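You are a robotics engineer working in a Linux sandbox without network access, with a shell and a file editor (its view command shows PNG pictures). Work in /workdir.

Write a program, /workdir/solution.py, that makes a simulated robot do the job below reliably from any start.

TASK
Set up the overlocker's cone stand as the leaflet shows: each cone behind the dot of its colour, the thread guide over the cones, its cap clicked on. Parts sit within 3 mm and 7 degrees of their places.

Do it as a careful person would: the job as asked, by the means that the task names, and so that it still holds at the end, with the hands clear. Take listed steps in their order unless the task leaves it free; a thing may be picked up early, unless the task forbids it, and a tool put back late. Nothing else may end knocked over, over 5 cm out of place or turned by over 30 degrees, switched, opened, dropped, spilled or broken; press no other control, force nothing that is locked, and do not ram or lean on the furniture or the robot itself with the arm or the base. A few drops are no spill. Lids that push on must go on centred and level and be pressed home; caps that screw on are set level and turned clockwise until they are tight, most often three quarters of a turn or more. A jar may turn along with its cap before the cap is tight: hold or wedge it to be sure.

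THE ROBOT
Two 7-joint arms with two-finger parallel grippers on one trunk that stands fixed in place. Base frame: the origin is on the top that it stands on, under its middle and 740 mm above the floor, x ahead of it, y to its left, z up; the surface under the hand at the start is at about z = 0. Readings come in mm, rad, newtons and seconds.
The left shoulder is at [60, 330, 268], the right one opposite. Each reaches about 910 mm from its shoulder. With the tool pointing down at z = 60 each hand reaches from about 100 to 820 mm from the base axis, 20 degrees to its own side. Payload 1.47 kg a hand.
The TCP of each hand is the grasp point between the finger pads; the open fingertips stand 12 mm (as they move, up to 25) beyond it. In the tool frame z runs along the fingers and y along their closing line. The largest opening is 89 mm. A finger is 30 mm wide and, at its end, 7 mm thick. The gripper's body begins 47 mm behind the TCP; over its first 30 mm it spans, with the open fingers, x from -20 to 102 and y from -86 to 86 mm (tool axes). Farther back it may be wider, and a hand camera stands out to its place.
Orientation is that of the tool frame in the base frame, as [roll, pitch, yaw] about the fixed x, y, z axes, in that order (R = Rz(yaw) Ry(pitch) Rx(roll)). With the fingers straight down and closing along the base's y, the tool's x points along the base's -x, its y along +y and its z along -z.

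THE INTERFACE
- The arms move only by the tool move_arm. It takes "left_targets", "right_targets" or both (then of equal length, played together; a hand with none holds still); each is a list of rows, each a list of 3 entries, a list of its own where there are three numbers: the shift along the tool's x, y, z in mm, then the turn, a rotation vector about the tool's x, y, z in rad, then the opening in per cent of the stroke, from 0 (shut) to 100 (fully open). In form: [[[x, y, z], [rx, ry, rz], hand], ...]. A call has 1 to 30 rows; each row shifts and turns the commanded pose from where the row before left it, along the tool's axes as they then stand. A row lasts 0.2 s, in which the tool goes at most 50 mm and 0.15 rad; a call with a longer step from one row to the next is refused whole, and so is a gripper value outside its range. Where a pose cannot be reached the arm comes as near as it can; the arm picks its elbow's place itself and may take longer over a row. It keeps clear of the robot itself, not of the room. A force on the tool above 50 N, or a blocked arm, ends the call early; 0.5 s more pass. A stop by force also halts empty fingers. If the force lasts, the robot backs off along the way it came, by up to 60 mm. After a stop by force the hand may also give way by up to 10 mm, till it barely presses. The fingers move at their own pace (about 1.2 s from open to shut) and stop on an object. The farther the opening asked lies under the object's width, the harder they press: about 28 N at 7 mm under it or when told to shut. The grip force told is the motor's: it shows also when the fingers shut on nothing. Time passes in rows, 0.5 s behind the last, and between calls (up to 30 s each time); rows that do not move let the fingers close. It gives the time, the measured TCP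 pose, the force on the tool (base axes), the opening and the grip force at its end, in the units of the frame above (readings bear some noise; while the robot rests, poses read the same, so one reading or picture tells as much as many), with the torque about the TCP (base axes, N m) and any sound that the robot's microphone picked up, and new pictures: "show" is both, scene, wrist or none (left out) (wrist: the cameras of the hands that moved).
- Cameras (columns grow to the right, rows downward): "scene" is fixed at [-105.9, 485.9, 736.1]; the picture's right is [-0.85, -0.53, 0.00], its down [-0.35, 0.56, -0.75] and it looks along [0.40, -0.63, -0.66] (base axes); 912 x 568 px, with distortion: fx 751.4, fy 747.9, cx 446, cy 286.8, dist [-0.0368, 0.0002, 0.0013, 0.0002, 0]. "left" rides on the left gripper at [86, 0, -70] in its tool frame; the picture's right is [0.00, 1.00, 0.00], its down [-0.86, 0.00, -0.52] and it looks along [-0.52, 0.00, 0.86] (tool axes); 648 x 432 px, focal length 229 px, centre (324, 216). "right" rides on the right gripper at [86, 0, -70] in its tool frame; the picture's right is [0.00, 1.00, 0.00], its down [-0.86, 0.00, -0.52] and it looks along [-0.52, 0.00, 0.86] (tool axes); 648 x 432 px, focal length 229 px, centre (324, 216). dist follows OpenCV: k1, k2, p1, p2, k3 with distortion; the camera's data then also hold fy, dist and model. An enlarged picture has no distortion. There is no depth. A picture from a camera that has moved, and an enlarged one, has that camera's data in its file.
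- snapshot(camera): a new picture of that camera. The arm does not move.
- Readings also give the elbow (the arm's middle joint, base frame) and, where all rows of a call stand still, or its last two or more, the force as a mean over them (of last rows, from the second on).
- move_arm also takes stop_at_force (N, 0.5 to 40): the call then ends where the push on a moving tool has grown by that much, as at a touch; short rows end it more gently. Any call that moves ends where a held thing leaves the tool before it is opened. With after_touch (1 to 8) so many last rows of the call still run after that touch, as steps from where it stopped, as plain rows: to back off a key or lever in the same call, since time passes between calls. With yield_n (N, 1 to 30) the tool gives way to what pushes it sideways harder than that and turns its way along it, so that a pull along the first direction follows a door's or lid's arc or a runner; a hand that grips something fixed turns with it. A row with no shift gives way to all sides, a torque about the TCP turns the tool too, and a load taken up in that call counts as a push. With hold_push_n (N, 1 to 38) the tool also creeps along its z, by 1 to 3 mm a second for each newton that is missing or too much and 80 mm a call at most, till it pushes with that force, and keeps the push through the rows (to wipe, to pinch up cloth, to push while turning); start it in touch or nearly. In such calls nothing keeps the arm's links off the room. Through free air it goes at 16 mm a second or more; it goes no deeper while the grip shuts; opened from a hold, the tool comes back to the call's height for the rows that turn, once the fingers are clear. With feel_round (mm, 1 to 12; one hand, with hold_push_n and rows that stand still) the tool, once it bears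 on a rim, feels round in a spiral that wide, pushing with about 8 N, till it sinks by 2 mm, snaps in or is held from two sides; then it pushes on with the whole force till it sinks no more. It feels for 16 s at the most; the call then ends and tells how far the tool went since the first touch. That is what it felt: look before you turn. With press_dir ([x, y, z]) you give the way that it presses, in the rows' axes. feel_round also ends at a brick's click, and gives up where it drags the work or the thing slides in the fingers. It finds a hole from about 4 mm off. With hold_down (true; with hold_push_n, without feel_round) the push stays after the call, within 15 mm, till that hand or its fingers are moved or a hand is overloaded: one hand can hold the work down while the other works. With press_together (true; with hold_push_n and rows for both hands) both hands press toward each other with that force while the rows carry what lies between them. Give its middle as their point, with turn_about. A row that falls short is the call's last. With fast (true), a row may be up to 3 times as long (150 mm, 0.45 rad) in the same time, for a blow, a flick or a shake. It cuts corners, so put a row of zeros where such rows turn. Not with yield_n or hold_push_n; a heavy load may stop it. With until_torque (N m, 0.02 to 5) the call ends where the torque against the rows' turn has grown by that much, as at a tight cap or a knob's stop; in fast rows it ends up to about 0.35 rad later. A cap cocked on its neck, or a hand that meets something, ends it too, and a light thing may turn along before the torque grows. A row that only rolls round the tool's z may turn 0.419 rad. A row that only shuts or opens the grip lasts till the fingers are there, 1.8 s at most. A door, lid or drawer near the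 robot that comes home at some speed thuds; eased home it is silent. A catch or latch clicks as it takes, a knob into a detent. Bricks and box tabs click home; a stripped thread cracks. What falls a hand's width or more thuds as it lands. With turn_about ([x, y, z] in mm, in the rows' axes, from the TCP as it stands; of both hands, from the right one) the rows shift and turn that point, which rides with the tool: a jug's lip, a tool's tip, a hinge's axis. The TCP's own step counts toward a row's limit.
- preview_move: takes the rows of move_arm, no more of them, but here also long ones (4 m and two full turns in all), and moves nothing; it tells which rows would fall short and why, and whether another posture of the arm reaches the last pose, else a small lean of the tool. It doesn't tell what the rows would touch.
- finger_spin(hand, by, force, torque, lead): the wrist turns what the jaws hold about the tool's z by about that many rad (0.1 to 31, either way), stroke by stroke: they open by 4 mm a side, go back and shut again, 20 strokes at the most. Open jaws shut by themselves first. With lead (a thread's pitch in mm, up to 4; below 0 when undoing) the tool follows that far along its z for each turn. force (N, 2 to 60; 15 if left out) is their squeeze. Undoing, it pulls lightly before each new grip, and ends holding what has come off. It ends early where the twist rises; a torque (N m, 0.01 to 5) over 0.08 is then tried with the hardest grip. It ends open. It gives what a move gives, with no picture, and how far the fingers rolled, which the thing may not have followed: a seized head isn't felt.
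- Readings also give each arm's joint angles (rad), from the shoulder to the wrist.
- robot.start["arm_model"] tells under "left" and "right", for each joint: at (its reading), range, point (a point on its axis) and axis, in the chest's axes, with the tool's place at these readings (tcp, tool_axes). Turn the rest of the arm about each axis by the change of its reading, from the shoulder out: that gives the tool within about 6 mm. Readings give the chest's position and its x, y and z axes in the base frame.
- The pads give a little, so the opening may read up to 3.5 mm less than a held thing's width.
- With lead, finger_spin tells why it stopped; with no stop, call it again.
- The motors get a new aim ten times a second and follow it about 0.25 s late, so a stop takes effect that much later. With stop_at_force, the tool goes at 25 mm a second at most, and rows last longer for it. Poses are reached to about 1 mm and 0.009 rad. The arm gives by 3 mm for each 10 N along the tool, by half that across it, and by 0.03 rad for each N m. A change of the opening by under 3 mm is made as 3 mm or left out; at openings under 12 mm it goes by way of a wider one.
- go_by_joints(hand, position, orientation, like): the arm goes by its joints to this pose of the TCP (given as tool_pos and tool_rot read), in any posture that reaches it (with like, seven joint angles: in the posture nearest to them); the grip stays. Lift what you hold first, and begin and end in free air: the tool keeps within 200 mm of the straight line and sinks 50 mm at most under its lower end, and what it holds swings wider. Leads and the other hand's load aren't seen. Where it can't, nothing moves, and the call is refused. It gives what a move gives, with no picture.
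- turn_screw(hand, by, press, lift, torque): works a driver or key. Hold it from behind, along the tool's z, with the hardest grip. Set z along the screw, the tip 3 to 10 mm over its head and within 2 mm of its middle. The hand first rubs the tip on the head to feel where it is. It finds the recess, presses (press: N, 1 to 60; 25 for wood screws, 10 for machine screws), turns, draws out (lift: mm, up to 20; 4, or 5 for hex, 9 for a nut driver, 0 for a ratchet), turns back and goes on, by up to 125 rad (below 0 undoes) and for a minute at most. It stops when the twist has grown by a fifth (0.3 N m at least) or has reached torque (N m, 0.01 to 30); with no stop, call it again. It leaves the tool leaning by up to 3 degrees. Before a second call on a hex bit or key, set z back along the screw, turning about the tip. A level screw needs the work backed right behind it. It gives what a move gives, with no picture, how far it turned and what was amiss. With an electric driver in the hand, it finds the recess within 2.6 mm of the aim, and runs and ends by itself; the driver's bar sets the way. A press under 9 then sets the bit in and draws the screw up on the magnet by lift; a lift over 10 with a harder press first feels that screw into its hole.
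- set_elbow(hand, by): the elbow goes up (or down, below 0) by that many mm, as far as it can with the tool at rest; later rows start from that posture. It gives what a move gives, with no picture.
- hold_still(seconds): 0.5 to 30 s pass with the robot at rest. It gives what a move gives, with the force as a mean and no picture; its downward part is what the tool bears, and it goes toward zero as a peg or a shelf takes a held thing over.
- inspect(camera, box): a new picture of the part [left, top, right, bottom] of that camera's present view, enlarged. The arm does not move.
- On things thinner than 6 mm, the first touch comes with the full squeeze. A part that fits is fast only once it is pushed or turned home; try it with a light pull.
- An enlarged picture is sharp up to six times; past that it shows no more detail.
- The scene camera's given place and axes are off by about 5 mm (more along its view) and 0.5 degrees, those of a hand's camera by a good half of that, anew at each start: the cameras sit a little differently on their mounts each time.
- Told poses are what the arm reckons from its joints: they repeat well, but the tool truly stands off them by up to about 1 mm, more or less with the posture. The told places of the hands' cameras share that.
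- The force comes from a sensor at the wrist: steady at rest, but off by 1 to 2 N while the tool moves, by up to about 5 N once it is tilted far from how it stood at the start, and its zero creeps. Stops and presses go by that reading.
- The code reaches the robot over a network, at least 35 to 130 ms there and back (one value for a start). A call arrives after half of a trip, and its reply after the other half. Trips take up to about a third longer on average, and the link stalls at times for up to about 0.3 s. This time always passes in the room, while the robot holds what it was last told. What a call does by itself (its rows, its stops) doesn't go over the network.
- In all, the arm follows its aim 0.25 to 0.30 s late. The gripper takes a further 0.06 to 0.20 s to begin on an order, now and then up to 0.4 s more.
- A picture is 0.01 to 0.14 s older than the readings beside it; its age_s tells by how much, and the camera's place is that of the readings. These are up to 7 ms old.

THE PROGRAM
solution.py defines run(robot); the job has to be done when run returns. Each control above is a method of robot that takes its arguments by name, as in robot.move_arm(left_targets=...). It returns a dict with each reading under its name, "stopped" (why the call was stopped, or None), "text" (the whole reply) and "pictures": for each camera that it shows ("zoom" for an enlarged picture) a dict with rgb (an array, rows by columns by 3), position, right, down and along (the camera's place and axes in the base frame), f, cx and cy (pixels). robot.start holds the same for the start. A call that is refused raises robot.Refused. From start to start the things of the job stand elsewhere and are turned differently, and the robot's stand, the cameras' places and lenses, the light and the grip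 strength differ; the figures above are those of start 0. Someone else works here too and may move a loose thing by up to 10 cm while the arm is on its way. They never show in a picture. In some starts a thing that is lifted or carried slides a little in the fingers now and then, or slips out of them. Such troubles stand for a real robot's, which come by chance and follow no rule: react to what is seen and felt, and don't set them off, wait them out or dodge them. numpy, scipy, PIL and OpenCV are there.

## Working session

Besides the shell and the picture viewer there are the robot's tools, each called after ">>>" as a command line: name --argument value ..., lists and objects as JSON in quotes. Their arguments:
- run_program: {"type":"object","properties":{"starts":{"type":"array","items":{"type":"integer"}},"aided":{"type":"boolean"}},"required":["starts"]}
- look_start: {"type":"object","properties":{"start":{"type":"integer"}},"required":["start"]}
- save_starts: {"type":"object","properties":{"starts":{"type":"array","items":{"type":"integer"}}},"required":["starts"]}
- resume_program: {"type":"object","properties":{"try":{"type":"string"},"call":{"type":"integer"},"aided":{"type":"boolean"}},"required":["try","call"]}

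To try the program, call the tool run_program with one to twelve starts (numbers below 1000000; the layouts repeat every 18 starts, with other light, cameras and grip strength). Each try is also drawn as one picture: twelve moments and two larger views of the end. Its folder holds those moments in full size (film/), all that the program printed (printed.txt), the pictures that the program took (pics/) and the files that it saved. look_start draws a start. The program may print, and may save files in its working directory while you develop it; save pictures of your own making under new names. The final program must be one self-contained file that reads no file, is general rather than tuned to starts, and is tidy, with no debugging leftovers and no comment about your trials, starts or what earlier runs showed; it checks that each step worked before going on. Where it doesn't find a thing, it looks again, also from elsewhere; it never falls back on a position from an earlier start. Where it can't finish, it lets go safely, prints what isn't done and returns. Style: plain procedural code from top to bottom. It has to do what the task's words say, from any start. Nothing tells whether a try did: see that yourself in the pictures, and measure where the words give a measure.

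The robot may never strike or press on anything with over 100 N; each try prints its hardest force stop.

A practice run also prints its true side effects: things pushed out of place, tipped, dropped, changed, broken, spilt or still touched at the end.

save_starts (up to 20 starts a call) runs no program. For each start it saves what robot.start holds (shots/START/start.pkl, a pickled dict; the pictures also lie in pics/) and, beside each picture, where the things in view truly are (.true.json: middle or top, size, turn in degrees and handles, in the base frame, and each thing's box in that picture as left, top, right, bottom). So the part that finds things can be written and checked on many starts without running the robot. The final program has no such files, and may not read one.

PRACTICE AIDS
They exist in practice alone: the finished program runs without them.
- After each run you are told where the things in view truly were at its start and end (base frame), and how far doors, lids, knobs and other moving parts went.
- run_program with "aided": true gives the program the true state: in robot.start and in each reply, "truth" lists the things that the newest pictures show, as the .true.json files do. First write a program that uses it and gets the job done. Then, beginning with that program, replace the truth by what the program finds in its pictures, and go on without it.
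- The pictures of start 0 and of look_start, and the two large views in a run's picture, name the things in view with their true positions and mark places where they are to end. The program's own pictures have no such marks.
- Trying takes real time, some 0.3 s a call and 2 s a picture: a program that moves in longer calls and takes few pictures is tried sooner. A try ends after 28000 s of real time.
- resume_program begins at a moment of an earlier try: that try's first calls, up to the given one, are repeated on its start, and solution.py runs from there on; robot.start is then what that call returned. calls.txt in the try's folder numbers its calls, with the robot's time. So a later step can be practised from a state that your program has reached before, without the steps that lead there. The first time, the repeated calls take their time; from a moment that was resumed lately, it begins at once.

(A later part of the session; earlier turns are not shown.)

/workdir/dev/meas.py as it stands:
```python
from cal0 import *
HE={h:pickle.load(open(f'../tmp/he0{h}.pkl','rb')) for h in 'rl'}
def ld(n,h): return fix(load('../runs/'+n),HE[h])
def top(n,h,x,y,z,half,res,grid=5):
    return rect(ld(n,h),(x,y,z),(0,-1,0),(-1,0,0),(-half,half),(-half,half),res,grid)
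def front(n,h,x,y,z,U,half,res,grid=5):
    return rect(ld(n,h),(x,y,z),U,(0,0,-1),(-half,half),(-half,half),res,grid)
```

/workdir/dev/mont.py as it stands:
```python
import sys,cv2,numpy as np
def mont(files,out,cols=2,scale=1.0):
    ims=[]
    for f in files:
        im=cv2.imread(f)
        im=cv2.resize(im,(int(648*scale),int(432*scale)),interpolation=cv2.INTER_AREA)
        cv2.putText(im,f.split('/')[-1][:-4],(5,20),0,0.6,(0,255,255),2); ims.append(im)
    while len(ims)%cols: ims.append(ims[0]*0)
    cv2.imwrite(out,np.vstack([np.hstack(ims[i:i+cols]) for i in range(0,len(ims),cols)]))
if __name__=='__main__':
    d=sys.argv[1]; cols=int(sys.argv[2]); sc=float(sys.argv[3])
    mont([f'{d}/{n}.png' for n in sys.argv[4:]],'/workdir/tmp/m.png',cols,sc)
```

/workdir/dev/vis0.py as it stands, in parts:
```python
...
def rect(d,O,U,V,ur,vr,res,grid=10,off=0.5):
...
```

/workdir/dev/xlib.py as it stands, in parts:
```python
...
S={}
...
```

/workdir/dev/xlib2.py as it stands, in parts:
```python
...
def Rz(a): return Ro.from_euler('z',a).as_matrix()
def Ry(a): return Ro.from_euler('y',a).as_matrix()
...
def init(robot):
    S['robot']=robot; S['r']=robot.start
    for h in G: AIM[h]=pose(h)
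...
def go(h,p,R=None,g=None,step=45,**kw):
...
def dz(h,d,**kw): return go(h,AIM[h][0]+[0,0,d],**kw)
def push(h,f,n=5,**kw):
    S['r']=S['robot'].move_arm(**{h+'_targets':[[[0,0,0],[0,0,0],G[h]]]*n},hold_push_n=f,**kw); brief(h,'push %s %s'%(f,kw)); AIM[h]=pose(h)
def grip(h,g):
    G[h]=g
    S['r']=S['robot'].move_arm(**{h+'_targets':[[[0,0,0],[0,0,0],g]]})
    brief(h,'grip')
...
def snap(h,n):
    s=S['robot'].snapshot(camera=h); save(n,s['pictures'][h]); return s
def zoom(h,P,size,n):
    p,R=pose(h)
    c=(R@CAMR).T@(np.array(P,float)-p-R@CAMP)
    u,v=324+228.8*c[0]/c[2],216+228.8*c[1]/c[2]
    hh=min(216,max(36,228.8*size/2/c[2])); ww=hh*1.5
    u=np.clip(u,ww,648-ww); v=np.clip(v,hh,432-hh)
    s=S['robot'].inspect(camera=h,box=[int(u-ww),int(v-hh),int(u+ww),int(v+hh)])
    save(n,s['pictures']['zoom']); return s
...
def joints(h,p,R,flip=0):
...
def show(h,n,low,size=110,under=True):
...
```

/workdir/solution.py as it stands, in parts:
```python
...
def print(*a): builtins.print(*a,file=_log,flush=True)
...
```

View /workdir/tmp/leaf.png

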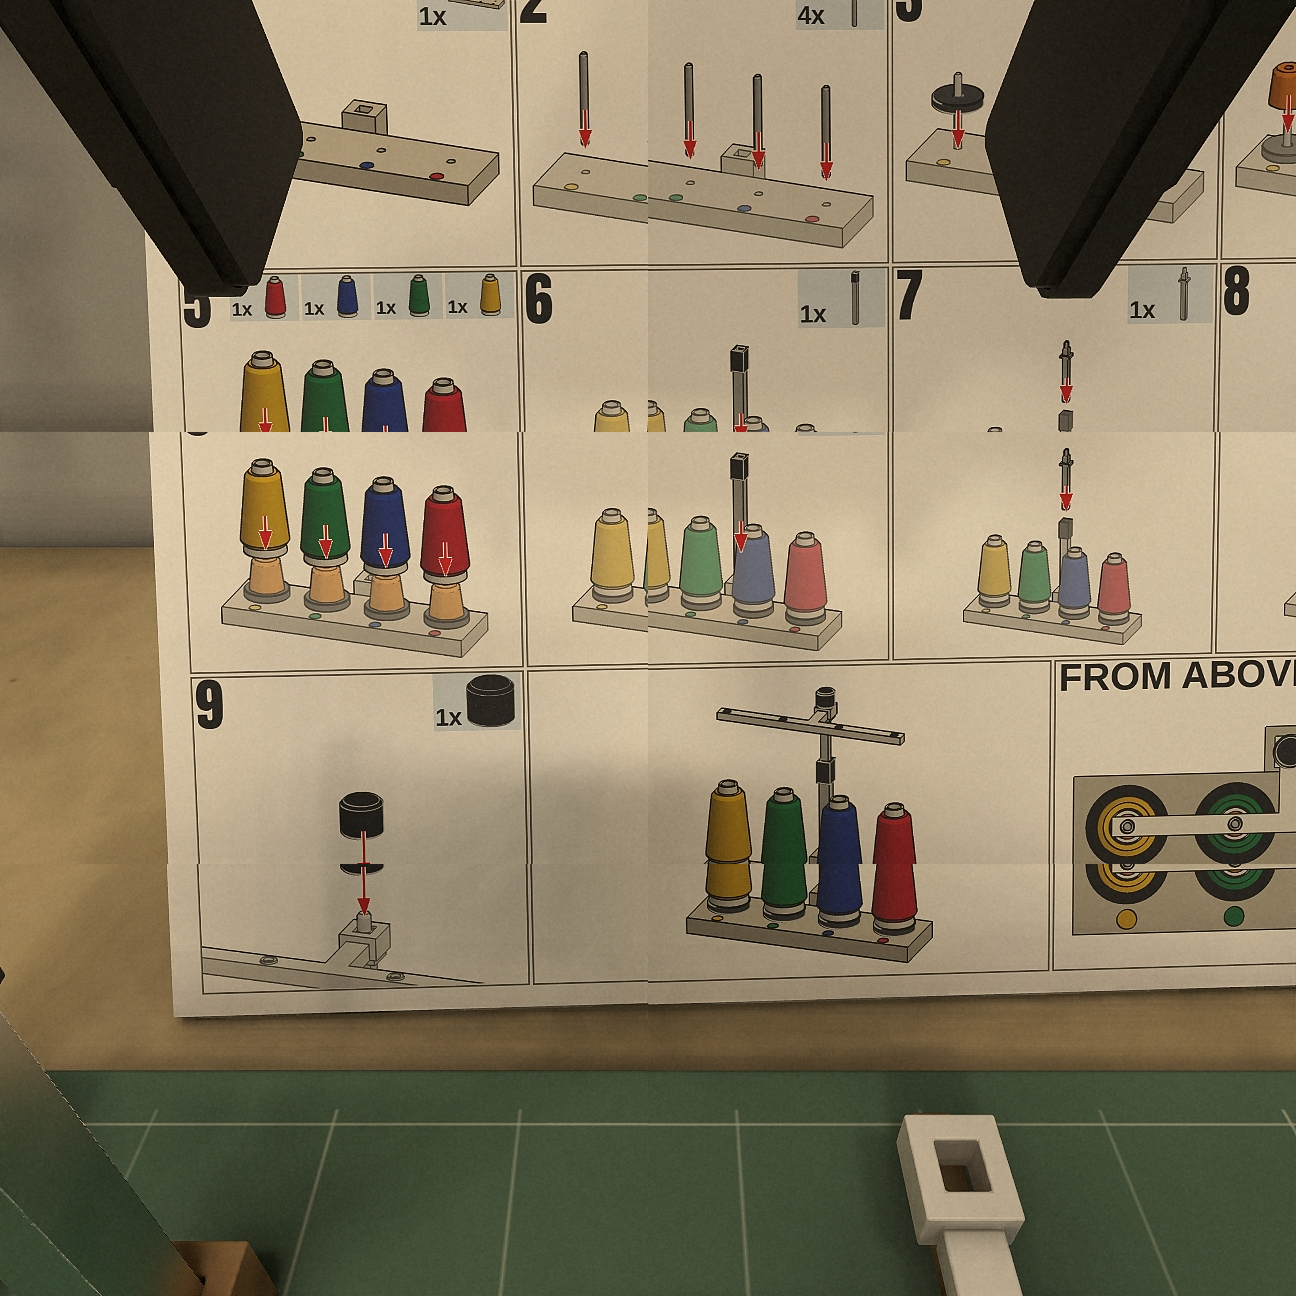

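```bash
cd /workdir; cat runs/008_start0/calls.txt | head -70 | cut -c1-150; cat runs/010_start0/log.txt | cut -c1-220 | head -50; ls runs/003_start0 runs/010_start0
```

```text
1 2.5 s go_by_joints
2 9.1 s go_by_joints
3 10.4 s move_arm
4 10.5 s inspect
5 12.1 s move_arm
6 13.6 s move_arm
7 15.4 s move_arm
8 16.9 s move_arm
9 19.5 s go_by_joints
10 20.8 s move_arm
11 21.0 s inspect
12 24.1 s move_arm
13 27.4 s move_arm
14 28.8 s move_arm
15 30.3 s move_arm
16 31.6 s move_arm
17 31.7 s inspect
18 33.0 s move_arm
19 33.2 s snapshot
20 36.5 s go_by_joints
21 37.8 s move_arm
22 39.3 s move_arm
23 41.0 s move_arm
24 42.9 s move_arm
25 44.4 s move_arm
26 46.8 s go_by_joints
27 47.8 s move_arm
28 47.9 s inspect
29 51.0 s move_arm
30 54.3 s move_arm
31 55.9 s move_arm
32 57.4 s move_arm
33 58.9 s move_arm
34 59.0 s inspect
35 60.6 s move_arm
36 60.7 s snapshot
37 63.8 s go_by_joints
38 65.1 s move_arm
39 66.7 s move_arm
40 68.4 s move_arm
41 70.3 s move_arm
42 71.8 s move_arm
43 73.8 s go_by_joints
44 75.4 s move_arm
45 75.5 s inspect
46 77.5 s move_arm
47 77.7 s inspect
48 83.1 s move_arm
49 85.2 s move_arm
50 86.8 s move_arm
51 88.8 s move_arm
52 90.1 s move_arm
53 90.2 s inspect
54 91.6 s move_arm
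55 91.7 s snapshot
56 96.2 s go_by_joints
57 97.5 s move_arm
58 99.0 s move_arm
59 100.7 s move_arm
60 102.6 s move_arm
61 104.1 s move_arm
62 106.8 s move_arm
63 107.0 s inspect
64 109.3 s move_arm
65 112.0 s move_arm
66 112.9 s move_arm
67 115.2 s move_arm
68 117.4 s move_arm
69 117.5 s inspect
70 118.8 s move_arm
joints [250 650 330] q [-1.01 -0.36 -0.02  2.11 -0.01  1.4   1.61] l 95.3 [249.6, 650.4, 329.5] F [0.0, 0.3, 0.0] T [-0.04, 0.0, 0.0] w 35.5 0.1  
joints [ 282.4 -502.5  260. ] q [-0.68 -0.68  0.02  2.54  0.01  1.29 -1.61] r 96.6 [282.6, -502.4, 259.2] F [0.4, -0.1, -0.5] T [0.03, 0.05, 0.0] w 88.8 0.1  
go [ 282.4 -502.5   70. ] r 98.3 [282.8, -502.6, 69.9] F [0.1, 0.0, -0.5] T [0.0, 0.01, 0.0] w 75.8 0.1  
go [ 282.4 -502.5   33. ] r 99.8 [282.4, -502.6, 33.1] F [0.0, 0.1, -0.2] T [-0.01, 0.0, 0.0] w 75.8 0.1  
grip r 101.9 [282.4, -502.6, 34.2] F [-1.1, 0.8, 3.1] T [0.01, -0.01, 0.0] w 40.3 25.9  
go [ 282.4 -502.5  233. ] r 103.7 [282.2, -502.4, 232.8] F [0.2, 0.0, -0.4] T [0.0, 0.03, -0.01] w 40.3 25.2  
joints [340   0 330] q [ 0.79 -0.16  0.07  1.92  0.01  1.38  2.43] r 109.1 [340.4, 0.2, 329.5] F [0.2, -0.2, -0.5] T [0.03, 0.02, 0.0] w 40.3 24.8  
joints [400 330 330] q [-0.02 -0.47  0.02  2.19  0.01  1.42  1.57] l 111.3 [400.6, 329.5, 329.7] F [-0.3, 0.6, -0.1] T [-0.08, -0.06, 0.01] w 35.5 0.1  
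joints [339.9 145.3 350.2] q [ 0.61 -0.8  -0.48  2.6   0.73  1.12  1.51] l 113.0 [339.9, 145.0, 350.0] F [0.5, 0.5, 1.0] T [0.06, -0.01, -0.06] w 35.5 0.0  
go [340.  -12.9 324.5] r 115.1 [340.1, -12.9, 324.3] F [0.1, -0.3, -0.3] T [0.05, 0.02, 0.0] w 40.3 24.8  
go [340.   0. 330.] r 117.1 [340.1, -0.3, 330.3] F [0.4, 0.1, -0.7] T [-0.01, 0.07, 0.0] w 40.3 24.8  
joints [400 330 330] q [-0.01 -0.47  0.01  2.2   0.01  1.41  1.57] l 118.8 [399.6, 330.2, 329.7] F [0.0, 0.2, -0.3] T [-0.02, -0.02, -0.01] w 35.5 0.0  
joints [250 650 330] q [-1.01 -0.36 -0.02  2.11 -0.01  1.4   1.61] l 121.7 [250.5, 649.9, 330.0] F [0.1, -0.1, -0.1] T [0.02, 0.0, 0.0] w 35.5 0.0  
joints [ 207.4 -161.   260. ] q [ 0.83 -0.93  0.01  2.66  0.01  1.41  0.1 ] r 125.2 [207.2, -160.7, 259.6] F [0.2, -0.1, -0.3] T [0.02, 0.03, 0.0] w 40.3 25.1  
go [ 207.4 -161.   142. ] r 126.5 [207.4, -161.7, 142.3] F [0.2, 0.0, -0.3] T [0.01, 0.03, -0.01] w 40.3 24.7  
go [ 207.4 -161.   130. ] r 129.4 [207.6, -161.0, 135.4] F [0.3, 0.0, 0.7] T [0.02, 0.04, 0.0] w 40.3 24.5 stopped in row 11 (right hand): the force on the tool changed by as much as was asked; the commanded pose now  
push 12 {'feel_round': 4} r 146.8 [209.0, -160.2, 135.0] F [0.5, 0.0, 7.4] T [0.04, 0.09, 0.0] w 40.3 25.5  {'the right tool went since the first touch': [0.5, -0.6, -0.1]}
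go [ 209.  -160.2   55. ] r 148.3 [210.5, -158.8, 135.5] F [0.1, -0.3, 1.7] T [0.04, 0.05, -0.01] w 40.3 25.6 stopped in row 4 (right hand): the force on the tool changed by as much as was asked; the commanded pose now l
grip r 149.9 [210.3, -159.1, 135.0] F [0.1, -0.2, -0.1] T [0.04, 0.01, 0.0] w 71.0 0.1  
go [ 209.  -160.2  255.5] r 151.2 [210.0, -159.2, 254.5] F [0.3, -0.2, -0.6] T [0.03, 0.03, -0.01] w 71.0 0.0  
TRUTH [([29.0, -429.0, 5.0], 0, -20.0), ([38.0, -582.0, 5.0], 0, 135.0), ([235.0, -604.0, 14.0], 0, -71.0), ([207.0, -162.0, 36.0], 0, -98.0)]
go [ 209.  -160.2  315.5] r 152.6 [209.6, -159.6, 315.3] F [0.3, -0.5, -0.5] T [0.07, 0.04, -0.01] w 71.0 0.0  
joints [ 350.4 -525.5  260. ] q [-0.56 -0.43 -0.03  2.36 -0.01  1.2  -1.52] r 155.3 [350.3, -525.8, 260.1] F [0.2, -0.2, -0.5] T [0.02, 0.03, 0.0] w 71.0 0.0  
go [ 350.4 -525.5   90. ] r 156.8 [349.4, -525.1, 90.2] F [0.3, -0.1, -0.7] T [0.02, 0.06, 0.0] w 62.5 0.1  
go [ 350.4 -525.5   47. ] r 158.5 [350.1, -525.5, 47.0] F [0.3, 0.0, -0.4] T [0.01, 0.05, 0.0] w 62.5 0.1  
grip r 160.6 [350.3, -525.6, 47.3] F [0.1, -0.2, -0.2] T [0.02, 0.02, 0.0] w 38.1 27.7  
go [ 350.4 -525.5  247. ] r 162.5 [349.6, -525.2, 247.1] F [0.3, -0.3, -0.7] T [0.04, 0.05, -0.01] w 38.1 27.5  
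joints [340   0 330] q [ 0.78 -0.16  0.08  1.92  0.02  1.38  2.43] r 167.8 [340.0, 0.1, 329.8] F [0.4, -0.3, -0.6] T [0.05, 0.05, 0.0] w 38.1 27.1  
joints [400 330 330] q [-0.02 -0.47  0.02  2.2   0.01  1.41  1.57] l 170.7 [399.9, 330.4, 329.7] F [-0.2, 0.0, -0.3] T [0.0, -0.04, 0.01] w 35.5 0.1  
joints [339.9 145.3 346.2] q [ 0.61 -0.8  -0.48  2.61  0.73  1.12  1.5 ] l 172.4 [339.8, 145.8, 346.6] F [0.2, 0.5, 0.7] T [0.03, -0.04, -0.02] w 35.5 0.1  
go [340.  -15.8 323.3] r 174.5 [340.0, -16.1, 323.1] F [0.2, -0.4, -0.5] T [0.08, 0.03, 0.01] w 38.1 26.8  
go [340.   0. 330.] r 176.8 [340.5, -0.4, 330.3] F [0.1, -0.4, -0.5] T [0.07, 0.02, 0.0] w 38.1 27.6  
joints [400 330 330] q [-0.02 -0.47  0.01  2.19  0.01  1.42  1.56] l 179.4 [399.9, 329.5, 329.6] F [0.1, 0.1, -0.4] T [-0.01, 0.0, 0.0] w 35.5 0.2  
joints [250 650 330] q [-1.02 -0.36 -0.01  2.11 -0.    1.4   1.61] l 182.2 [249.8, 649.6, 330.3] F [-0.3, 0.0, -0.4] T [0.0, -0.06, 0.0] w 35.5 0.1  
joints [ 207.4 -161.   260. ] q [ 0.83 -0.93  0.02  2.66  0.01  1.41  0.1 ] r 185.8 [207.5, -161.3, 260.3] F [0.4, -0.3, -0.5] T [0.05, 0.06, 0.0] w 38.1 27.0  
go [ 207.4 -161.   156. ] r 187.1 [206.6, -161.6, 156.1] F [0.2, -0.4, -0.6] T [0.06, 0.03, 0.01] w 38.1 26.8  
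go [ 207.4 -161.   144. ] r 190.3 [207.4, -160.9, 144.0] F [0.3, -0.5, -0.4] T [0.08, 0.04, 0.0] w 38.1 27.1  
go [ 207.4 -161.    65. ] r 198.9 [208.2, -160.2, 78.6] F [-0.4, -1.5, 2.7] T [0.08, 0.01, 0.0] w 38.1 27.6 stopped in row 6 (right hand): the force on the tool changed by as much as was asked; the commanded pose now l 
grip r 200.2 [207.0, -160.4, 77.6] F [0.3, -0.4, -0.5] T [0.07, 0.03, 0.0] w 62.5 0.0  
go [ 207.4 -161.   198.6] r 201.5 [207.7, -161.1, 198.7] F [0.4, -0.5, -0.2] T [0.08, 0.05, -0.01] w 62.5 0.0  
TRUTH [([282.0, -415.0, 28.0], 0, -90.0), ([327.0, -611.0, 28.0], 0, -95.0), ([353.0, -419.0, 28.0], 0, -76.0), ([207.0, -161.0, 60.0], 0, -121.0)]
go [ 207.4 -161.   258.6] r 202.9 [207.3, -161.4, 258.2] F [0.2, -0.3, -0.4] T [0.06, 0.02, 0.0] w 62.5 0.2  
joints [ 250 -650  330] q [-1.02 -0.36 -0.02  2.11 -0.    1.4   1.61] r 205.9 [249.3, -650.3, 329.9] F [0.1, -0.7, -0.3] T [0.11, 0.02, 0.0] w 62.5 0.1  
joints [271.3 145.5 260. ] q [ 0.68 -0.69  0.03  2.54  0.02  1.29  0.7 ] l 208.7 [271.5, 144.9, 259.9] F [0.3, 0.1, -0.6] T [0.0, 0.02, -0.01] w 35.5 0.0  
go [271.3 145.5 160. ] l 210.1 [272.3, 145.6, 160.0] F [-0.4, 0.2, -0.1] T [-0.02, -0.06, 0.01] w 67.0 0.1  
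go [271.3 145.5 105. ] l 212.0 [272.1, 145.0, 104.8] F [0.0, 0.0, -0.6] T [0.0, -0.02, 0.0] w 67.0 0.0  
grip l 214.3 [271.8, 145.3, 105.0] F [0.4, 0.0, 0.2] T [0.0, 0.04, 0.01] w 46.2 27.2  
go [271.3 145.5 305. ] l 216.0 [271.9, 145.6, 304.6] F [-0.2, 0.5, -1.4] T [-0.07, -0.04, 0.01] w 46.2 27.3  
joints [340   0 330] q [ 0.83 -0.16  0.03  1.92  0.01  1.38  2.44] l 219.6 [340.3, 0.3, 329.6] F [-0.3, -0.2, -1.0] T [0.04, -0.06, 0.01] w 46.2 26.9  
joints [ 400 -330  330] q [-0.02 -0.47  0.01  2.2   0.01  1.42  1.57] r 221.7 [400.3, -329.4, 330.1] F [0.2, -0.4, -0.6] T [0.08, 0.03, -0.01] w 62.5 0.1  
runs/003_start0:
calls.txt
cap.pkl
cap.png
coneA.pkl
coneA.png
coneB.pkl
coneB.png
felt.pkl
felt.png
film
film.png
guideA.pkl
guideA.png
guideB.pkl
guideB.png
guideS.pkl
guideS.png
holder.pkl
holder.png
holder2.pkl
holder2.png
loose.pkl
loose.png
pics
pinA.pkl
pinA.png
pinB.pkl
pinB.png
pins.pkl
pins.png
plate.pkl
plate.png
plateA.pkl
plateA.png
plateB.pkl
plateB.png
printed.txt
sock.pkl
sock.png
solution.py
thick.pkl
thick.png
thickA.pkl
thickA.png
thickB.pkl
thickB.png
thin.pkl
thin.png
thinA.pkl
thinA.png
thinB.pkl
thinB.png
top.pkl
top.png

runs/010_start0:
calls.txt
cone.pkl
cone.png
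conedone.pkl
conedone.png
coneover.pkl
coneover.png
coneu.pkl
coneu.png
felt.pkl
felt.png
feltdone.pkl
feltdone.png
feltover.pkl
feltover.png
feltu.pkl
feltu.png
film
film.png
holddone.pkl
holddone.png
holder.pkl
holder.png
holderu.pkl
holderu.png
holdover.pkl
holdover.png
log.txt
pics
printed.txt
solution.py
```

```bash
cd /workdir/dev; grep -n "cap" ../runs/003_start0/solution.py | head; python3 -c "
from meas import *
d=ld('003_start0/cap','r'); print(d['C'],d['f'])
d2=ld('003_start0/loose','r')
a=rect(d2,(380,-600,27),(0,-1,0),(-1,0,0),(-60,60),(-60,60),0.2,10)
b=rect(d,(380,-600,27),(0,-1,0),(-1,0,0),(-60,60),(-60,60),0.2,10)
cv2.imwrite('../tmp/m.png',np.hstack([a,b]))
"
```

```text
72:    zoom(h,[282,-503,19],70,'felt'); zoom(h,[350,-526,30],70,'holder2'); zoom(h,[380,-600,20],100,'cap')
[ 297.605 -459.478  205.193] 956.7
```

View /workdir/tmp/m.png

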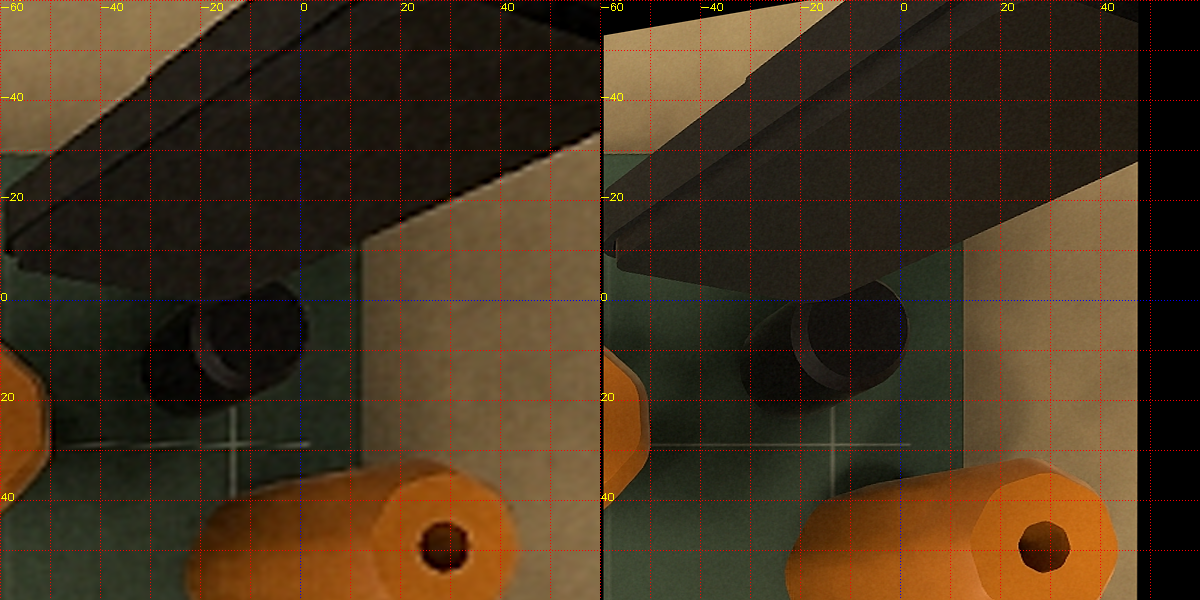

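```bash
cd /workdir; cat > dev/x9.py <<'E'
import time
def run(robot):
    print('wall',time.time())
    try: main(robot)
    except SystemExit: pass
    print('wall',time.time())
def tr(n):
    s=S['robot'].snapshot(camera='scene')
    print('TRUTH',[(t['name'],t.get('centre'),t.get('size'),t.get('tilt'),t.get('yaw')) for t in s.get('truth',[]) if any(k in t['name'] for k in n)])
def ins(h,zbot,f=12):
    st=dz(h,-10,step=1,stop_at_force=4)
    if st: push(h,f,feel_round=4)
    go(h,[*AIM[h][0][:2],zbot],step=3,stop_at_force=8)
    push(h,15,n=6); push(h,25,n=6)
def main(robot):
    init(robot)
    joints('left',[250,650,330],-.5)
    h='right'; H=np.array([257.3,-199.3])
    P=np.array([357.3,-35]); joints(h,[*P,290],0); zoom(h,[*P,174],60,'thick0'); go(h,[*P,210],g=50); zoom(h,[*P,174],60,'thick1'); go(h,[*P,168],step=10); grip(h,0); zoom(h,[*P,150],120,'thick2'); dz(h,100)
    joints(h,[*H,270],0); go(h,[*H,168+40+5]); zoom(h,[*H,49],70,'thickover'); snap(h,'thickoverw')
    ins(h,160); grip(h,50); dz(h,90); zoom(h,[*H,180],60,'thickdone'); tr(['mast'])
    ztop=AIM[h][0][2]-90+6+6
    P=np.array([307.3,-354.7]); joints(h,[*P,270],-1.571); go(h,[*P,160],g=50); zoom(h,[*P,110],60,'thin1');go(h,[*P,121],step=10); grip(h,0); dz(h,200); zoom(h,AIM[h][0]-[0,0,50],150,'thin2')
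    joints(h,[*H,330],-1.571); go(h,[*H,ztop+112+4]); zoom(h,[*H,ztop],70,'thinover'); snap(h,'thinoverw')
    ins(h,ztop+60); grip(h,50); dz(h,70); zt=AIM[h][0][2]-70+6+2; zoom(h,[*H,zt],60,'thindone'); tr(['mast'])
    P=np.array([387.3,-199.6]); joints(h,[*P,350],0); go(h,[*P,90],g=50); zoom(h,[*P,35],60,'guide1');go(h,[*P,47],step=10); grip(h,0); zoom(h,[*P,35],80,'guide2'); go(h,[*P,zt+60])
    go(h,[*H,zt+60]); go(h,[*H,zt+26+4]); zoom(h,[*H,zt],70,'guideover'); snap(h,'guideoverw')
    ins(h,zt-20); grip(h,50); dz(h,70); zoom(h,[*H,zt],60,'guidedone'); tr(['guide'])
    P=np.array([374,-591.]); joints(h,[*P,350],-1.571); go(h,[*P,90],g=50); zoom(h,[*P,20],60,'cap1');go(h,[*P,38],step=10); grip(h,0); zoom(h,[*P,20],60,'cap2'); go(h,[*P,zt+70])
    show(h,'caph',20,60)
    joints(h,[*H,zt+70],-1.571); go(h,[*H,zt+29+4]); zoom(h,[*H,zt],70,'capover')
    dz(h,-16,step=1,stop_at_force=4)
    for f in (4,8,12,16,22,30): push(h,f,n=6); print(S['r']['text'][-300:])
    dz(h,-0.1); grip(h,50); dz(h,70); zoom(h,[*H,zt],60,'capdone'); tr(['cap','guide','mast'])
    joints(h,[450,-200,330],Rz(3.14)@Ry(-0.9)@D); zoom(h,[*H,zt-30],150,'side')
E
cat dev/xlib2.py dev/x9.py > solution.py
```

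```text
(no output)
```

>>> run_program --starts '[0,18,36]' --aided true

```text
start 0: the program ran to its end; ended at 141 s after 92 calls; force stops 0; side effects: none; picture: runs/011_start0/film.png
truly, at the start (base frame, mm): spool pin middle [182.0, 173.0, 59.0], turned -90.0 degrees; felt cushion middle [29.0, -429.0, 5.0], turned -20.0 degrees; cone holder middle [282.0, -415.0, 28.0], turned -90.0 degrees; yellow overlock cone middle [372.0, 45.0, 65.0], turned -90.0 degrees; spool pin middle [182.0, 121.0, 59.0], turned -90.0 degrees; felt cushion middle [38.0, -582.0, 5.0], turned 135.0 degrees; cone holder middle [327.0, -611.0, 28.0], turned -95.0 degrees; green overlock cone middle [272.0, 145.0, 65.0], turned -90.0 degrees; spool pin middle [182.0, 69.0, 59.0], turned -90.0 degrees; felt cushion middle [235.0, -604.0, 14.0], turned -71.0 degrees; cone holder middle [353.0, -419.0, 28.0], turned -76.0 degrees; blue overlock cone middle [372.0, 145.0, 65.0], turned -90.0 degrees; spool pin middle [182.0, 17.0, 59.0], turned -90.0 degrees; felt cushion middle [282.0, -503.0, 14.0], turned -90.0 degrees; cone holder middle [350.0, -526.0, 28.0], turned -109.0 degrees; red overlock cone middle [272.0, 45.0, 65.0], turned -90.0 degrees
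truly, at the end (base frame, mm): spool pin middle [182.0, 173.0, 59.0], turned -90.0 degrees; felt cushion middle [29.0, -429.0, 5.0], turned -20.0 degrees; cone holder middle [282.0, -415.0, 28.0], turned -90.0 degrees; yellow overlock cone middle [372.0, 45.0, 65.0], turned -90.0 degrees; spool pin middle [182.0, 121.0, 59.0], turned -90.0 degrees; felt cushion middle [38.0, -582.0, 5.0], turned 135.0 degrees; cone holder middle [325.0, -613.0, 28.0], turned -95.0 degrees; green overlock cone middle [272.0, 145.0, 65.0], turned -90.0 degrees; spool pin middle [182.0, 69.0, 59.0], turned -90.0 degrees; felt cushion middle [235.0, -604.0, 14.0], turned -71.0 degrees; blue overlock cone middle [372.0, 145.0, 65.0], turned -90.0 degrees; spool pin middle [182.0, 17.0, 59.0], turned -90.0 degrees; felt cushion middle [282.0, -503.0, 14.0], turned -90.0 degrees; red overlock cone middle [272.0, 45.0, 65.0], turned -90.0 degrees; thick mast middle [256.0, -200.0, 100.0], turned -90.0 degrees; thin mast middle [252.0, -199.0, 212.0], turned -90.0 degrees

start 18: the program ran to its end; ended at 132 s after 92 calls; force stops 0; side effects: none; picture: runs/011_start18/film.png
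truly, at the start (base frame, mm): spool pin middle [182.0, 173.0, 59.0], turned -90.0 degrees; felt cushion middle [29.0, -429.0, 5.0], turned -20.0 degrees; cone holder middle [282.0, -415.0, 28.0], turned -90.0 degrees; yellow overlock cone middle [372.0, 45.0, 65.0], turned -90.0 degrees; spool pin middle [182.0, 121.0, 59.0], turned -90.0 degrees; felt cushion middle [39.0, -582.0, 5.0], turned 136.0 degrees; cone holder middle [327.0, -611.0, 28.0], turned -95.0 degrees; green overlock cone middle [272.0, 145.0, 65.0], turned -90.0 degrees; spool pin middle [182.0, 69.0, 59.0], turned -90.0 degrees; cone holder middle [353.0, -419.0, 28.0], turned -76.0 degrees; blue overlock cone middle [372.0, 145.0, 65.0], turned -90.0 degrees; spool pin middle [182.0, 17.0, 59.0], turned -90.0 degrees; felt cushion middle [282.0, -503.0, 14.0], turned -90.0 degrees; cone holder middle [350.0, -526.0, 28.0], turned -109.0 degrees; red overlock cone middle [272.0, 45.0, 65.0], turned -90.0 degrees; thick mast middle [357.0, -35.0, 92.0], turned -90.0 degrees
truly, at the end (base frame, mm): spool pin middle [182.0, 173.0, 59.0], turned -90.0 degrees; felt cushion middle [29.0, -429.0, 5.0], turned -20.0 degrees; cone holder middle [282.0, -415.0, 28.0], turned -90.0 degrees; yellow overlock cone middle [372.0, 45.0, 65.0], turned -90.0 degrees; spool pin middle [182.0, 121.0, 59.0], turned -90.0 degrees; felt cushion middle [39.0, -582.0, 5.0], turned 136.0 degrees; green overlock cone middle [272.0, 145.0, 65.0], turned -90.0 degrees; spool pin middle [182.0, 69.0, 59.0], turned -90.0 degrees; felt cushion middle [235.0, -604.0, 14.0], turned -71.0 degrees; cone holder middle [353.0, -419.0, 28.0], turned -76.0 degrees; blue overlock cone middle [372.0, 145.0, 65.0], turned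 -90.0 degrees; spool pin middle [182.0, 17.0, 59.0], turned -90.0 degrees; felt cushion middle [282.0, -503.0, 14.0], turned -90.0 degrees; cone holder middle [350.0, -526.0, 28.0], turned -109.0 degrees; red overlock cone middle [272.0, 45.0, 65.0], turned -90.0 degrees; thick mast middle [257.0, -200.0, 100.0], turned -90.0 degrees

start 36: the program ran to its end; ended at 131 s after 92 calls; force stops 0; side effects: none; picture: runs/011_start36/film.png
truly, at the start (base frame, mm): spool pin middle [182.0, 173.0, 59.0], turned -90.0 degrees; felt cushion middle [29.0, -429.0, 5.0], turned -20.0 degrees; cone holder middle [282.0, -415.0, 28.0], turned -90.0 degrees; yellow overlock cone middle [372.0, 45.0, 65.0], turned -90.0 degrees; spool pin middle [182.0, 121.0, 59.0], turned -90.0 degrees; felt cushion middle [39.0, -582.0, 5.0], turned 136.0 degrees; cone holder middle [327.0, -611.0, 28.0], turned -95.0 degrees; green overlock cone middle [272.0, 145.0, 65.0], turned -90.0 degrees; spool pin middle [182.0, 69.0, 59.0], turned -90.0 degrees; cone holder middle [353.0, -419.0, 28.0], turned -76.0 degrees; blue overlock cone middle [372.0, 145.0, 65.0], turned -90.0 degrees; spool pin middle [182.0, 17.0, 59.0], turned -90.0 degrees; felt cushion middle [282.0, -503.0, 14.0], turned -90.0 degrees; cone holder middle [350.0, -526.0, 28.0], turned -109.0 degrees; red overlock cone middle [272.0, 45.0, 65.0], turned -90.0 degrees; thick mast middle [357.0, -35.0, 92.0], turned -90.0 degrees
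truly, at the end (base frame, mm): spool pin middle [182.0, 173.0, 59.0], turned -90.0 degrees; felt cushion middle [29.0, -429.0, 5.0], turned -20.0 degrees; cone holder middle [282.0, -415.0, 28.0], turned -90.0 degrees; yellow overlock cone middle [372.0, 45.0, 65.0], turned -90.0 degrees; spool pin middle [182.0, 121.0, 59.0], turned -90.0 degrees; felt cushion middle [39.0, -582.0, 5.0], turned 136.0 degrees; cone holder middle [325.0, -613.0, 28.0], turned -95.0 degrees; green overlock cone middle [272.0, 145.0, 65.0], turned -90.0 degrees; spool pin middle [182.0, 69.0, 59.0], turned -90.0 degrees; felt cushion middle [235.0, -604.0, 14.0], turned -71.0 degrees; cone holder middle [353.0, -419.0, 28.0], turned -76.0 degrees; blue overlock cone middle [372.0, 145.0, 65.0], turned -90.0 degrees; spool pin middle [182.0, 17.0, 59.0], turned -90.0 degrees; felt cushion middle [282.0, -503.0, 14.0], turned -90.0 degrees; cone holder middle [350.0, -526.0, 28.0], turned -109.0 degrees; red overlock cone middle [272.0, 45.0, 65.0], turned -90.0 degrees
```

```bash
cd /workdir; grep wall runs/011_start*/log.txt; sed -e 's/T \[[^]]*\]//' runs/011_start0/log.txt | cut -c1-230 | grep -v '^right_\|^left_\|^chest\|^time'; python3 dev/mont.py runs/011_start0 4 0.6 thick1 thick2 thickover thickdone thin1 thin2 thinover thindone guide1 guide2 guideover guidedone cap1 cap2 caph caphu capover capdone side thickoverw
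```

```text
runs/011_start0/log.txt:wall 1798142549.0415313
runs/011_start0/log.txt:wall 1798142855.7508395
runs/011_start18/log.txt:wall 1798142548.2662761
runs/011_start18/log.txt:wall 1798142825.3433642
runs/011_start36/log.txt:wall 1798142549.3350782
runs/011_start36/log.txt:wall 1798142847.0186815
wall 1798142549.0415313
joints [250 650 330] q [-1.01 -0.36 -0.02  2.11 -0.01  1.39  1.61] l 5.3 [249.9, 650.4, 329.7] F [-0.1, 0.0, -0.5]  w 88.8 0.1  
joints [357.3 -35.  290. ] q [ 0.75 -0.2   0.03  2.08  0.01  1.26 -2.37] r 7.3 [358.4, -35.1, 290.3] F [0.0, -0.2, 0.1]  w 88.8 0.2  
go [357.3 -35.  210. ] r 9.9 [357.2, -35.1, 210.4] F [0.1, -0.1, -0.2]  w 44.8 0.1  
go [357.3 -35.  168. ] r 11.8 [357.3, -35.2, 168.0] F [0.0, 0.0, -0.1]  w 44.8 0.1  
grip r 13.3 [357.2, -35.2, 168.1] F [0.1, -0.2, -0.1]  w 18.1 27.9  
go [357.3 -35.  268. ] r 14.8 [357.1, -35.4, 267.3] F [-0.1, -0.2, -1.2]  w 18.1 27.8  
joints [ 257.3 -199.3  270. ] q [ 0.61 -0.87 -0.02  2.61 -0.02  1.41 -2.54] r 16.4 [257.3, -199.7, 270.1] F [-0.1, -0.2, -1.0]  w 18.1 27.9  
go [ 257.3 -199.3  213. ] r 17.6 [257.1, -199.4, 212.6] F [-0.2, -0.3, -1.0]  w 18.1 28.1  
go [ 257.3 -199.3  203. ] r 20.6 [257.5, -199.7, 203.5] F [-0.2, -0.3, -0.9]  w 18.1 27.3  
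go [ 257.3 -199.3  160. ] r 23.7 [257.9, -199.2, 176.3] F [0.1, -0.3, 0.2]  w 18.1 27.7 stopped in row 12 (right hand): the force on the tool changed by as much as was asked; the commanded pose now  
push 15 {} r 25.7 [259.1, -198.2, 176.1] F [-1.5, -2.0, 13.5]  w 18.1 27.7  
push 25 {} r 27.6 [260.8, -197.5, 175.6] F [-3.8, -2.9, 24.2]  w 18.1 28.5  
grip r 29.9 [260.3, -197.8, 175.7] F [0.0, 0.0, -0.2]  w 44.4 0.1  
go [ 260.8 -197.5  265.6] r 31.3 [257.7, -199.8, 252.9] F [0.1, 0.0, 0.2]  w 44.4 0.0  
TRUTH [('thick mast', [257.0, -200.0, 100.0], [18.0, 18.0, 165.0], 0, -90.0), ('thin mast', [307.0, -355.0, 66.0], [18.0, 18.0, 114.0], 0, -90.0)]
joints [ 307.3 -354.7  270. ] q [-0.07 -0.82 -0.02  2.58 -0.02  1.38 -1.65] r 33.5 [307.3, -354.9, 270.7] F [0.1, -0.2, -0.3]  w 44.4 0.0  
go [ 307.3 -354.7  160. ] r 34.8 [307.3, -353.9, 160.0] F [0.0, -0.1, 0.3]  w 44.4 0.0  
go [ 307.3 -354.7  121. ] r 36.5 [307.3, -354.5, 120.3] F [0.0, 0.0, 0.0]  w 44.4 0.1  
grip r 38.2 [307.1, -354.5, 120.1] F [0.0, -0.1, 0.2]  w 18.1 28.1  
go [ 307.3 -354.7  321. ] r 40.0 [306.9, -354.5, 320.9] F [0.0, 0.0, -0.3]  w 18.1 28.2  
joints [ 257.3 -199.3  330. ] q [ 0.59 -0.84  0.    2.42  0.    1.56 -0.99] r 41.8 [257.4, -198.6, 330.3] F [0.1, -0.1, -0.7]  w 18.1 28.0  
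go [ 257.3 -199.3  303.6] r 42.7 [257.3, -198.9, 303.1] F [0.0, -0.1, -0.3]  w 18.1 27.7  
go [ 257.3 -199.3  293.6] r 45.7 [257.6, -199.1, 293.6] F [0.0, -0.1, -0.4]  w 18.1 28.1  
go [ 257.3 -199.3  247.6] r 49.0 [257.6, -198.7, 266.3] F [0.0, -0.1, 0.7]  w 18.1 27.7 stopped in row 13 (right hand): the force on the tool changed by as much as was asked; the commanded pose now  
push 15 {} r 50.9 [259.1, -197.9, 266.0] F [-0.1, -0.6, 14.1]  w 18.1 28.1  
push 25 {} r 52.8 [260.0, -197.0, 265.0] F [0.0, 0.0, 23.3]  w 18.1 27.5  
grip r 55.0 [260.0, -197.0, 265.3] F [0.1, -0.1, -0.2]  w 44.0 0.1  
go [ 260. -197.  335.] r 56.2 [257.9, -198.3, 320.8] F [0.0, 0.0, -0.2]  w 44.0 0.0  
TRUTH [('thick mast', [257.0, -200.0, 100.0], [18.0, 18.0, 165.0], 0, -90.0), ('thin mast', [257.0, -200.0, 212.0], [18.0, 18.0, 114.0], 0, -90.0), ('mast cap', [374.0, -591.0, 19.0], [24.0, 24.0, 20.0], 0, -90.0)]
joints [ 387.3 -199.6  350. ] q [ 0.38 -0.42 -0.    2.1   0.    1.47 -2.77] r 59.5 [388.3, -199.6, 350.2] F [-0.1, -0.1, -0.2]  w 44.0 0.1  
go [ 387.3 -199.6   90. ] r 61.5 [387.7, -199.5, 90.6] F [-0.1, -0.4, 0.0]  w 44.0 0.0  
go [ 387.3 -199.6   47. ] r 63.4 [387.0, -200.0, 47.4] F [0.1, 0.0, 0.1]  w 44.0 0.0  
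grip r 64.9 [387.0, -200.0, 47.5] F [0.3, -0.2, -0.2]  w 21.8 27.9  
go [ 387.3 -199.6  333. ] r 67.2 [386.8, -199.8, 333.0] F [0.2, 0.1, -0.6]  w 21.8 28.0  
go [ 257.3 -199.3  333. ] r 68.7 [256.9, -199.6, 333.1] F [0.4, 0.1, -0.4]  w 21.8 27.8  
go [ 257.3 -199.3  303. ] r 69.6 [257.3, -199.2, 303.2] F [-0.1, 0.1, -0.4]  w 21.8 27.8  
go [ 257.3 -199.3  293. ] r 72.7 [257.4, -199.4, 293.3] F [0.2, 0.1, -0.5]  w 21.8 27.7  
go [ 257.3 -199.3  253. ] r 75.6 [257.9, -198.9, 270.7] F [-0.1, -0.1, 0.9]  w 21.8 27.3 stopped in row 11 (right hand): the force on the tool changed by as much as was asked; the commanded pose now  
push 15 {} r 77.5 [259.1, -198.0, 270.2] F [-0.4, -0.3, 14.0]  w 21.8 28.0  
push 25 {} r 79.4 [259.5, -197.2, 270.0] F [-1.1, -0.7, 24.2]  w 21.8 27.4  
grip r 81.8 [259.8, -197.4, 270.7] F [0.1, 0.0, -0.2]  w 44.0 0.2  
go [ 259.5 -197.2  340. ] r 82.9 [257.9, -199.3, 325.8] F [0.3, -0.2, 0.3]  w 44.0 0.1  
TRUTH []
joints [ 374. -591.  350.] q [-0.65 -0.24 -0.03  1.94 -0.01  1.44 -2.25] r 86.2 [374.0, -590.1, 349.7] F [0.3, 0.2, -0.4]  w 44.0 0.0  
go [ 374. -591.   90.] r 88.1 [374.2, -589.7, 90.7] F [0.1, -0.2, -0.1]  w 44.0 0.0  
go [ 374. -591.   38.] r 91.0 [373.7, -591.4, 38.6] F [0.3, -0.1, -0.2]  w 44.0 0.0  
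grip r 92.5 [373.7, -591.1, 38.4] F [0.1, 0.0, 0.0]  w 24.1 27.9  
go [ 374. -591.  343.] r 94.8 [373.6, -591.0, 343.3] F [0.3, 0.4, -0.8]  w 24.1 28.2  
joints [340   0 330] q [ 0.82 -0.16  0.04  1.92  0.01  1.38  2.43] r 101.0 [340.2, 0.3, 330.3] F [0.2, -0.1, -0.5]  w 24.1 27.6  
joints [400 330 330] q [-0.02 -0.47  0.02  2.2   0.01  1.42  1.57] l 103.0 [400.0, 329.3, 329.7] F [0.2, 0.4, -0.1]  w 88.8 0.1  
joints [339.9 145.3 348.2] q [ 0.6  -0.8  -0.48  2.6   0.73  1.13  1.51] l 104.7 [339.8, 145.5, 348.7] F [0.3, 0.6, 1.1]  w 88.8 0.1  
go [340.  -14.3 323.9] r 106.8 [339.8, -14.7, 323.8] F [0.1, -0.5, 0.1]  w 24.1 28.2  
go [340.   0. 330.] r 109.0 [340.3, -0.6, 330.3] F [0.0, -0.2, -0.6]  w 24.1 27.5  
joints [400 330 330] q [-0.02 -0.47  0.01  2.2   0.01  1.41  1.56] l 110.7 [399.9, 330.3, 329.8] F [-0.2, -0.3, -0.4]  w 88.8 0.0  
joints [250 650 330] q [-1.01 -0.36 -0.02  2.11 -0.01  1.4   1.61] l 113.5 [250.7, 649.9, 329.9] F [-0.2, -0.3, -0.3]  w 88.8 0.0  
joints [ 257.3 -199.3  343. ] q [ 0.58 -0.83  0.    2.38  0.    1.59 -0.98] r 118.3 [257.4, -199.1, 343.1] F [0.4, -0.1, -0.4]  w 24.1 27.7  
go [ 257.3 -199.3  306. ] r 119.2 [256.6, -199.6, 305.8] F [0.3, 0.0, -0.4]  w 24.1 27.9  
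go [ 257.3 -199.3  290. ] r 122.5 [257.4, -199.0, 297.8] F [0.3, -0.1, 0.7]  w 24.1 27.6 stopped in row 13 (right hand): the force on the tool changed by as much as was asked; the commanded pose now  
push 4 {} r 124.4 [257.3, -199.0, 297.6] F [0.2, -0.1, 3.7]  w 24.1 27.9  
 24.1
right joints allow a turn about the tool's z of: [4.887, -3.84]
push 8 {} r 126.3 [257.9, -198.5, 297.5] F [0.1, 0.0, 7.4]  w 24.1 27.7  
ripper_force: 27.7
right joints allow a turn about the tool's z of: [4.887, -3.84]
push 12 {} r 128.2 [259.2, -198.5, 297.3] F [0.2, -0.1, 11.9]  w 24.1 27.9  
ipper_force: 27.9
right joints allow a turn about the tool's z of: [4.887, -3.84]
push 16 {} r 130.1 [259.0, -198.3, 296.8] F [0.1, -0.1, 15.8]  w 24.1 27.8  
er_force: 27.8
right joints allow a turn about the tool's z of: [4.887, -3.84]
push 22 {} r 132.1 [259.0, -197.3, 295.9] F [0.0, 0.0, 21.7]  w 24.1 27.6  
er_force: 27.6
right joints allow a turn about the tool's z of: [5.061, -3.84]
push 30 {} r 134.0 [259.0, -197.7, 284.5] F [0.1, 0.0, 20.1]  w 24.1 27.6  
er_force: 27.6
right joints allow a turn about the tool's z of: [5.061, -3.84]
go [ 259.  -197.7  284.4] r 134.9 [259.0, -197.7, 284.5] F [0.1, 0.1, 19.9]  w 24.1 28.1  
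grip r 137.1 [258.8, -197.6, 285.2] F [0.3, -0.1, -0.3]  w 44.8 0.0  
go [ 259.  -197.7  354.4] r 138.3 [257.6, -198.5, 342.8] F [0.4, -0.1, -0.2]  w 44.8 0.1  {'heard': 'thud'}
TRUTH [('thick mast', [256.0, -200.0, 100.0], [18.0, 18.0, 165.0], 1, -90.0)]
joints [ 450 -200  330] q [0.07 0.57 0.2  1.08 0.18 2.36 0.36] r 141.0 [449.7, -200.5, 330.3] F [0.7, -0.3, -0.4]  w 44.8 0.1  
wall 1798142855.7508395
```

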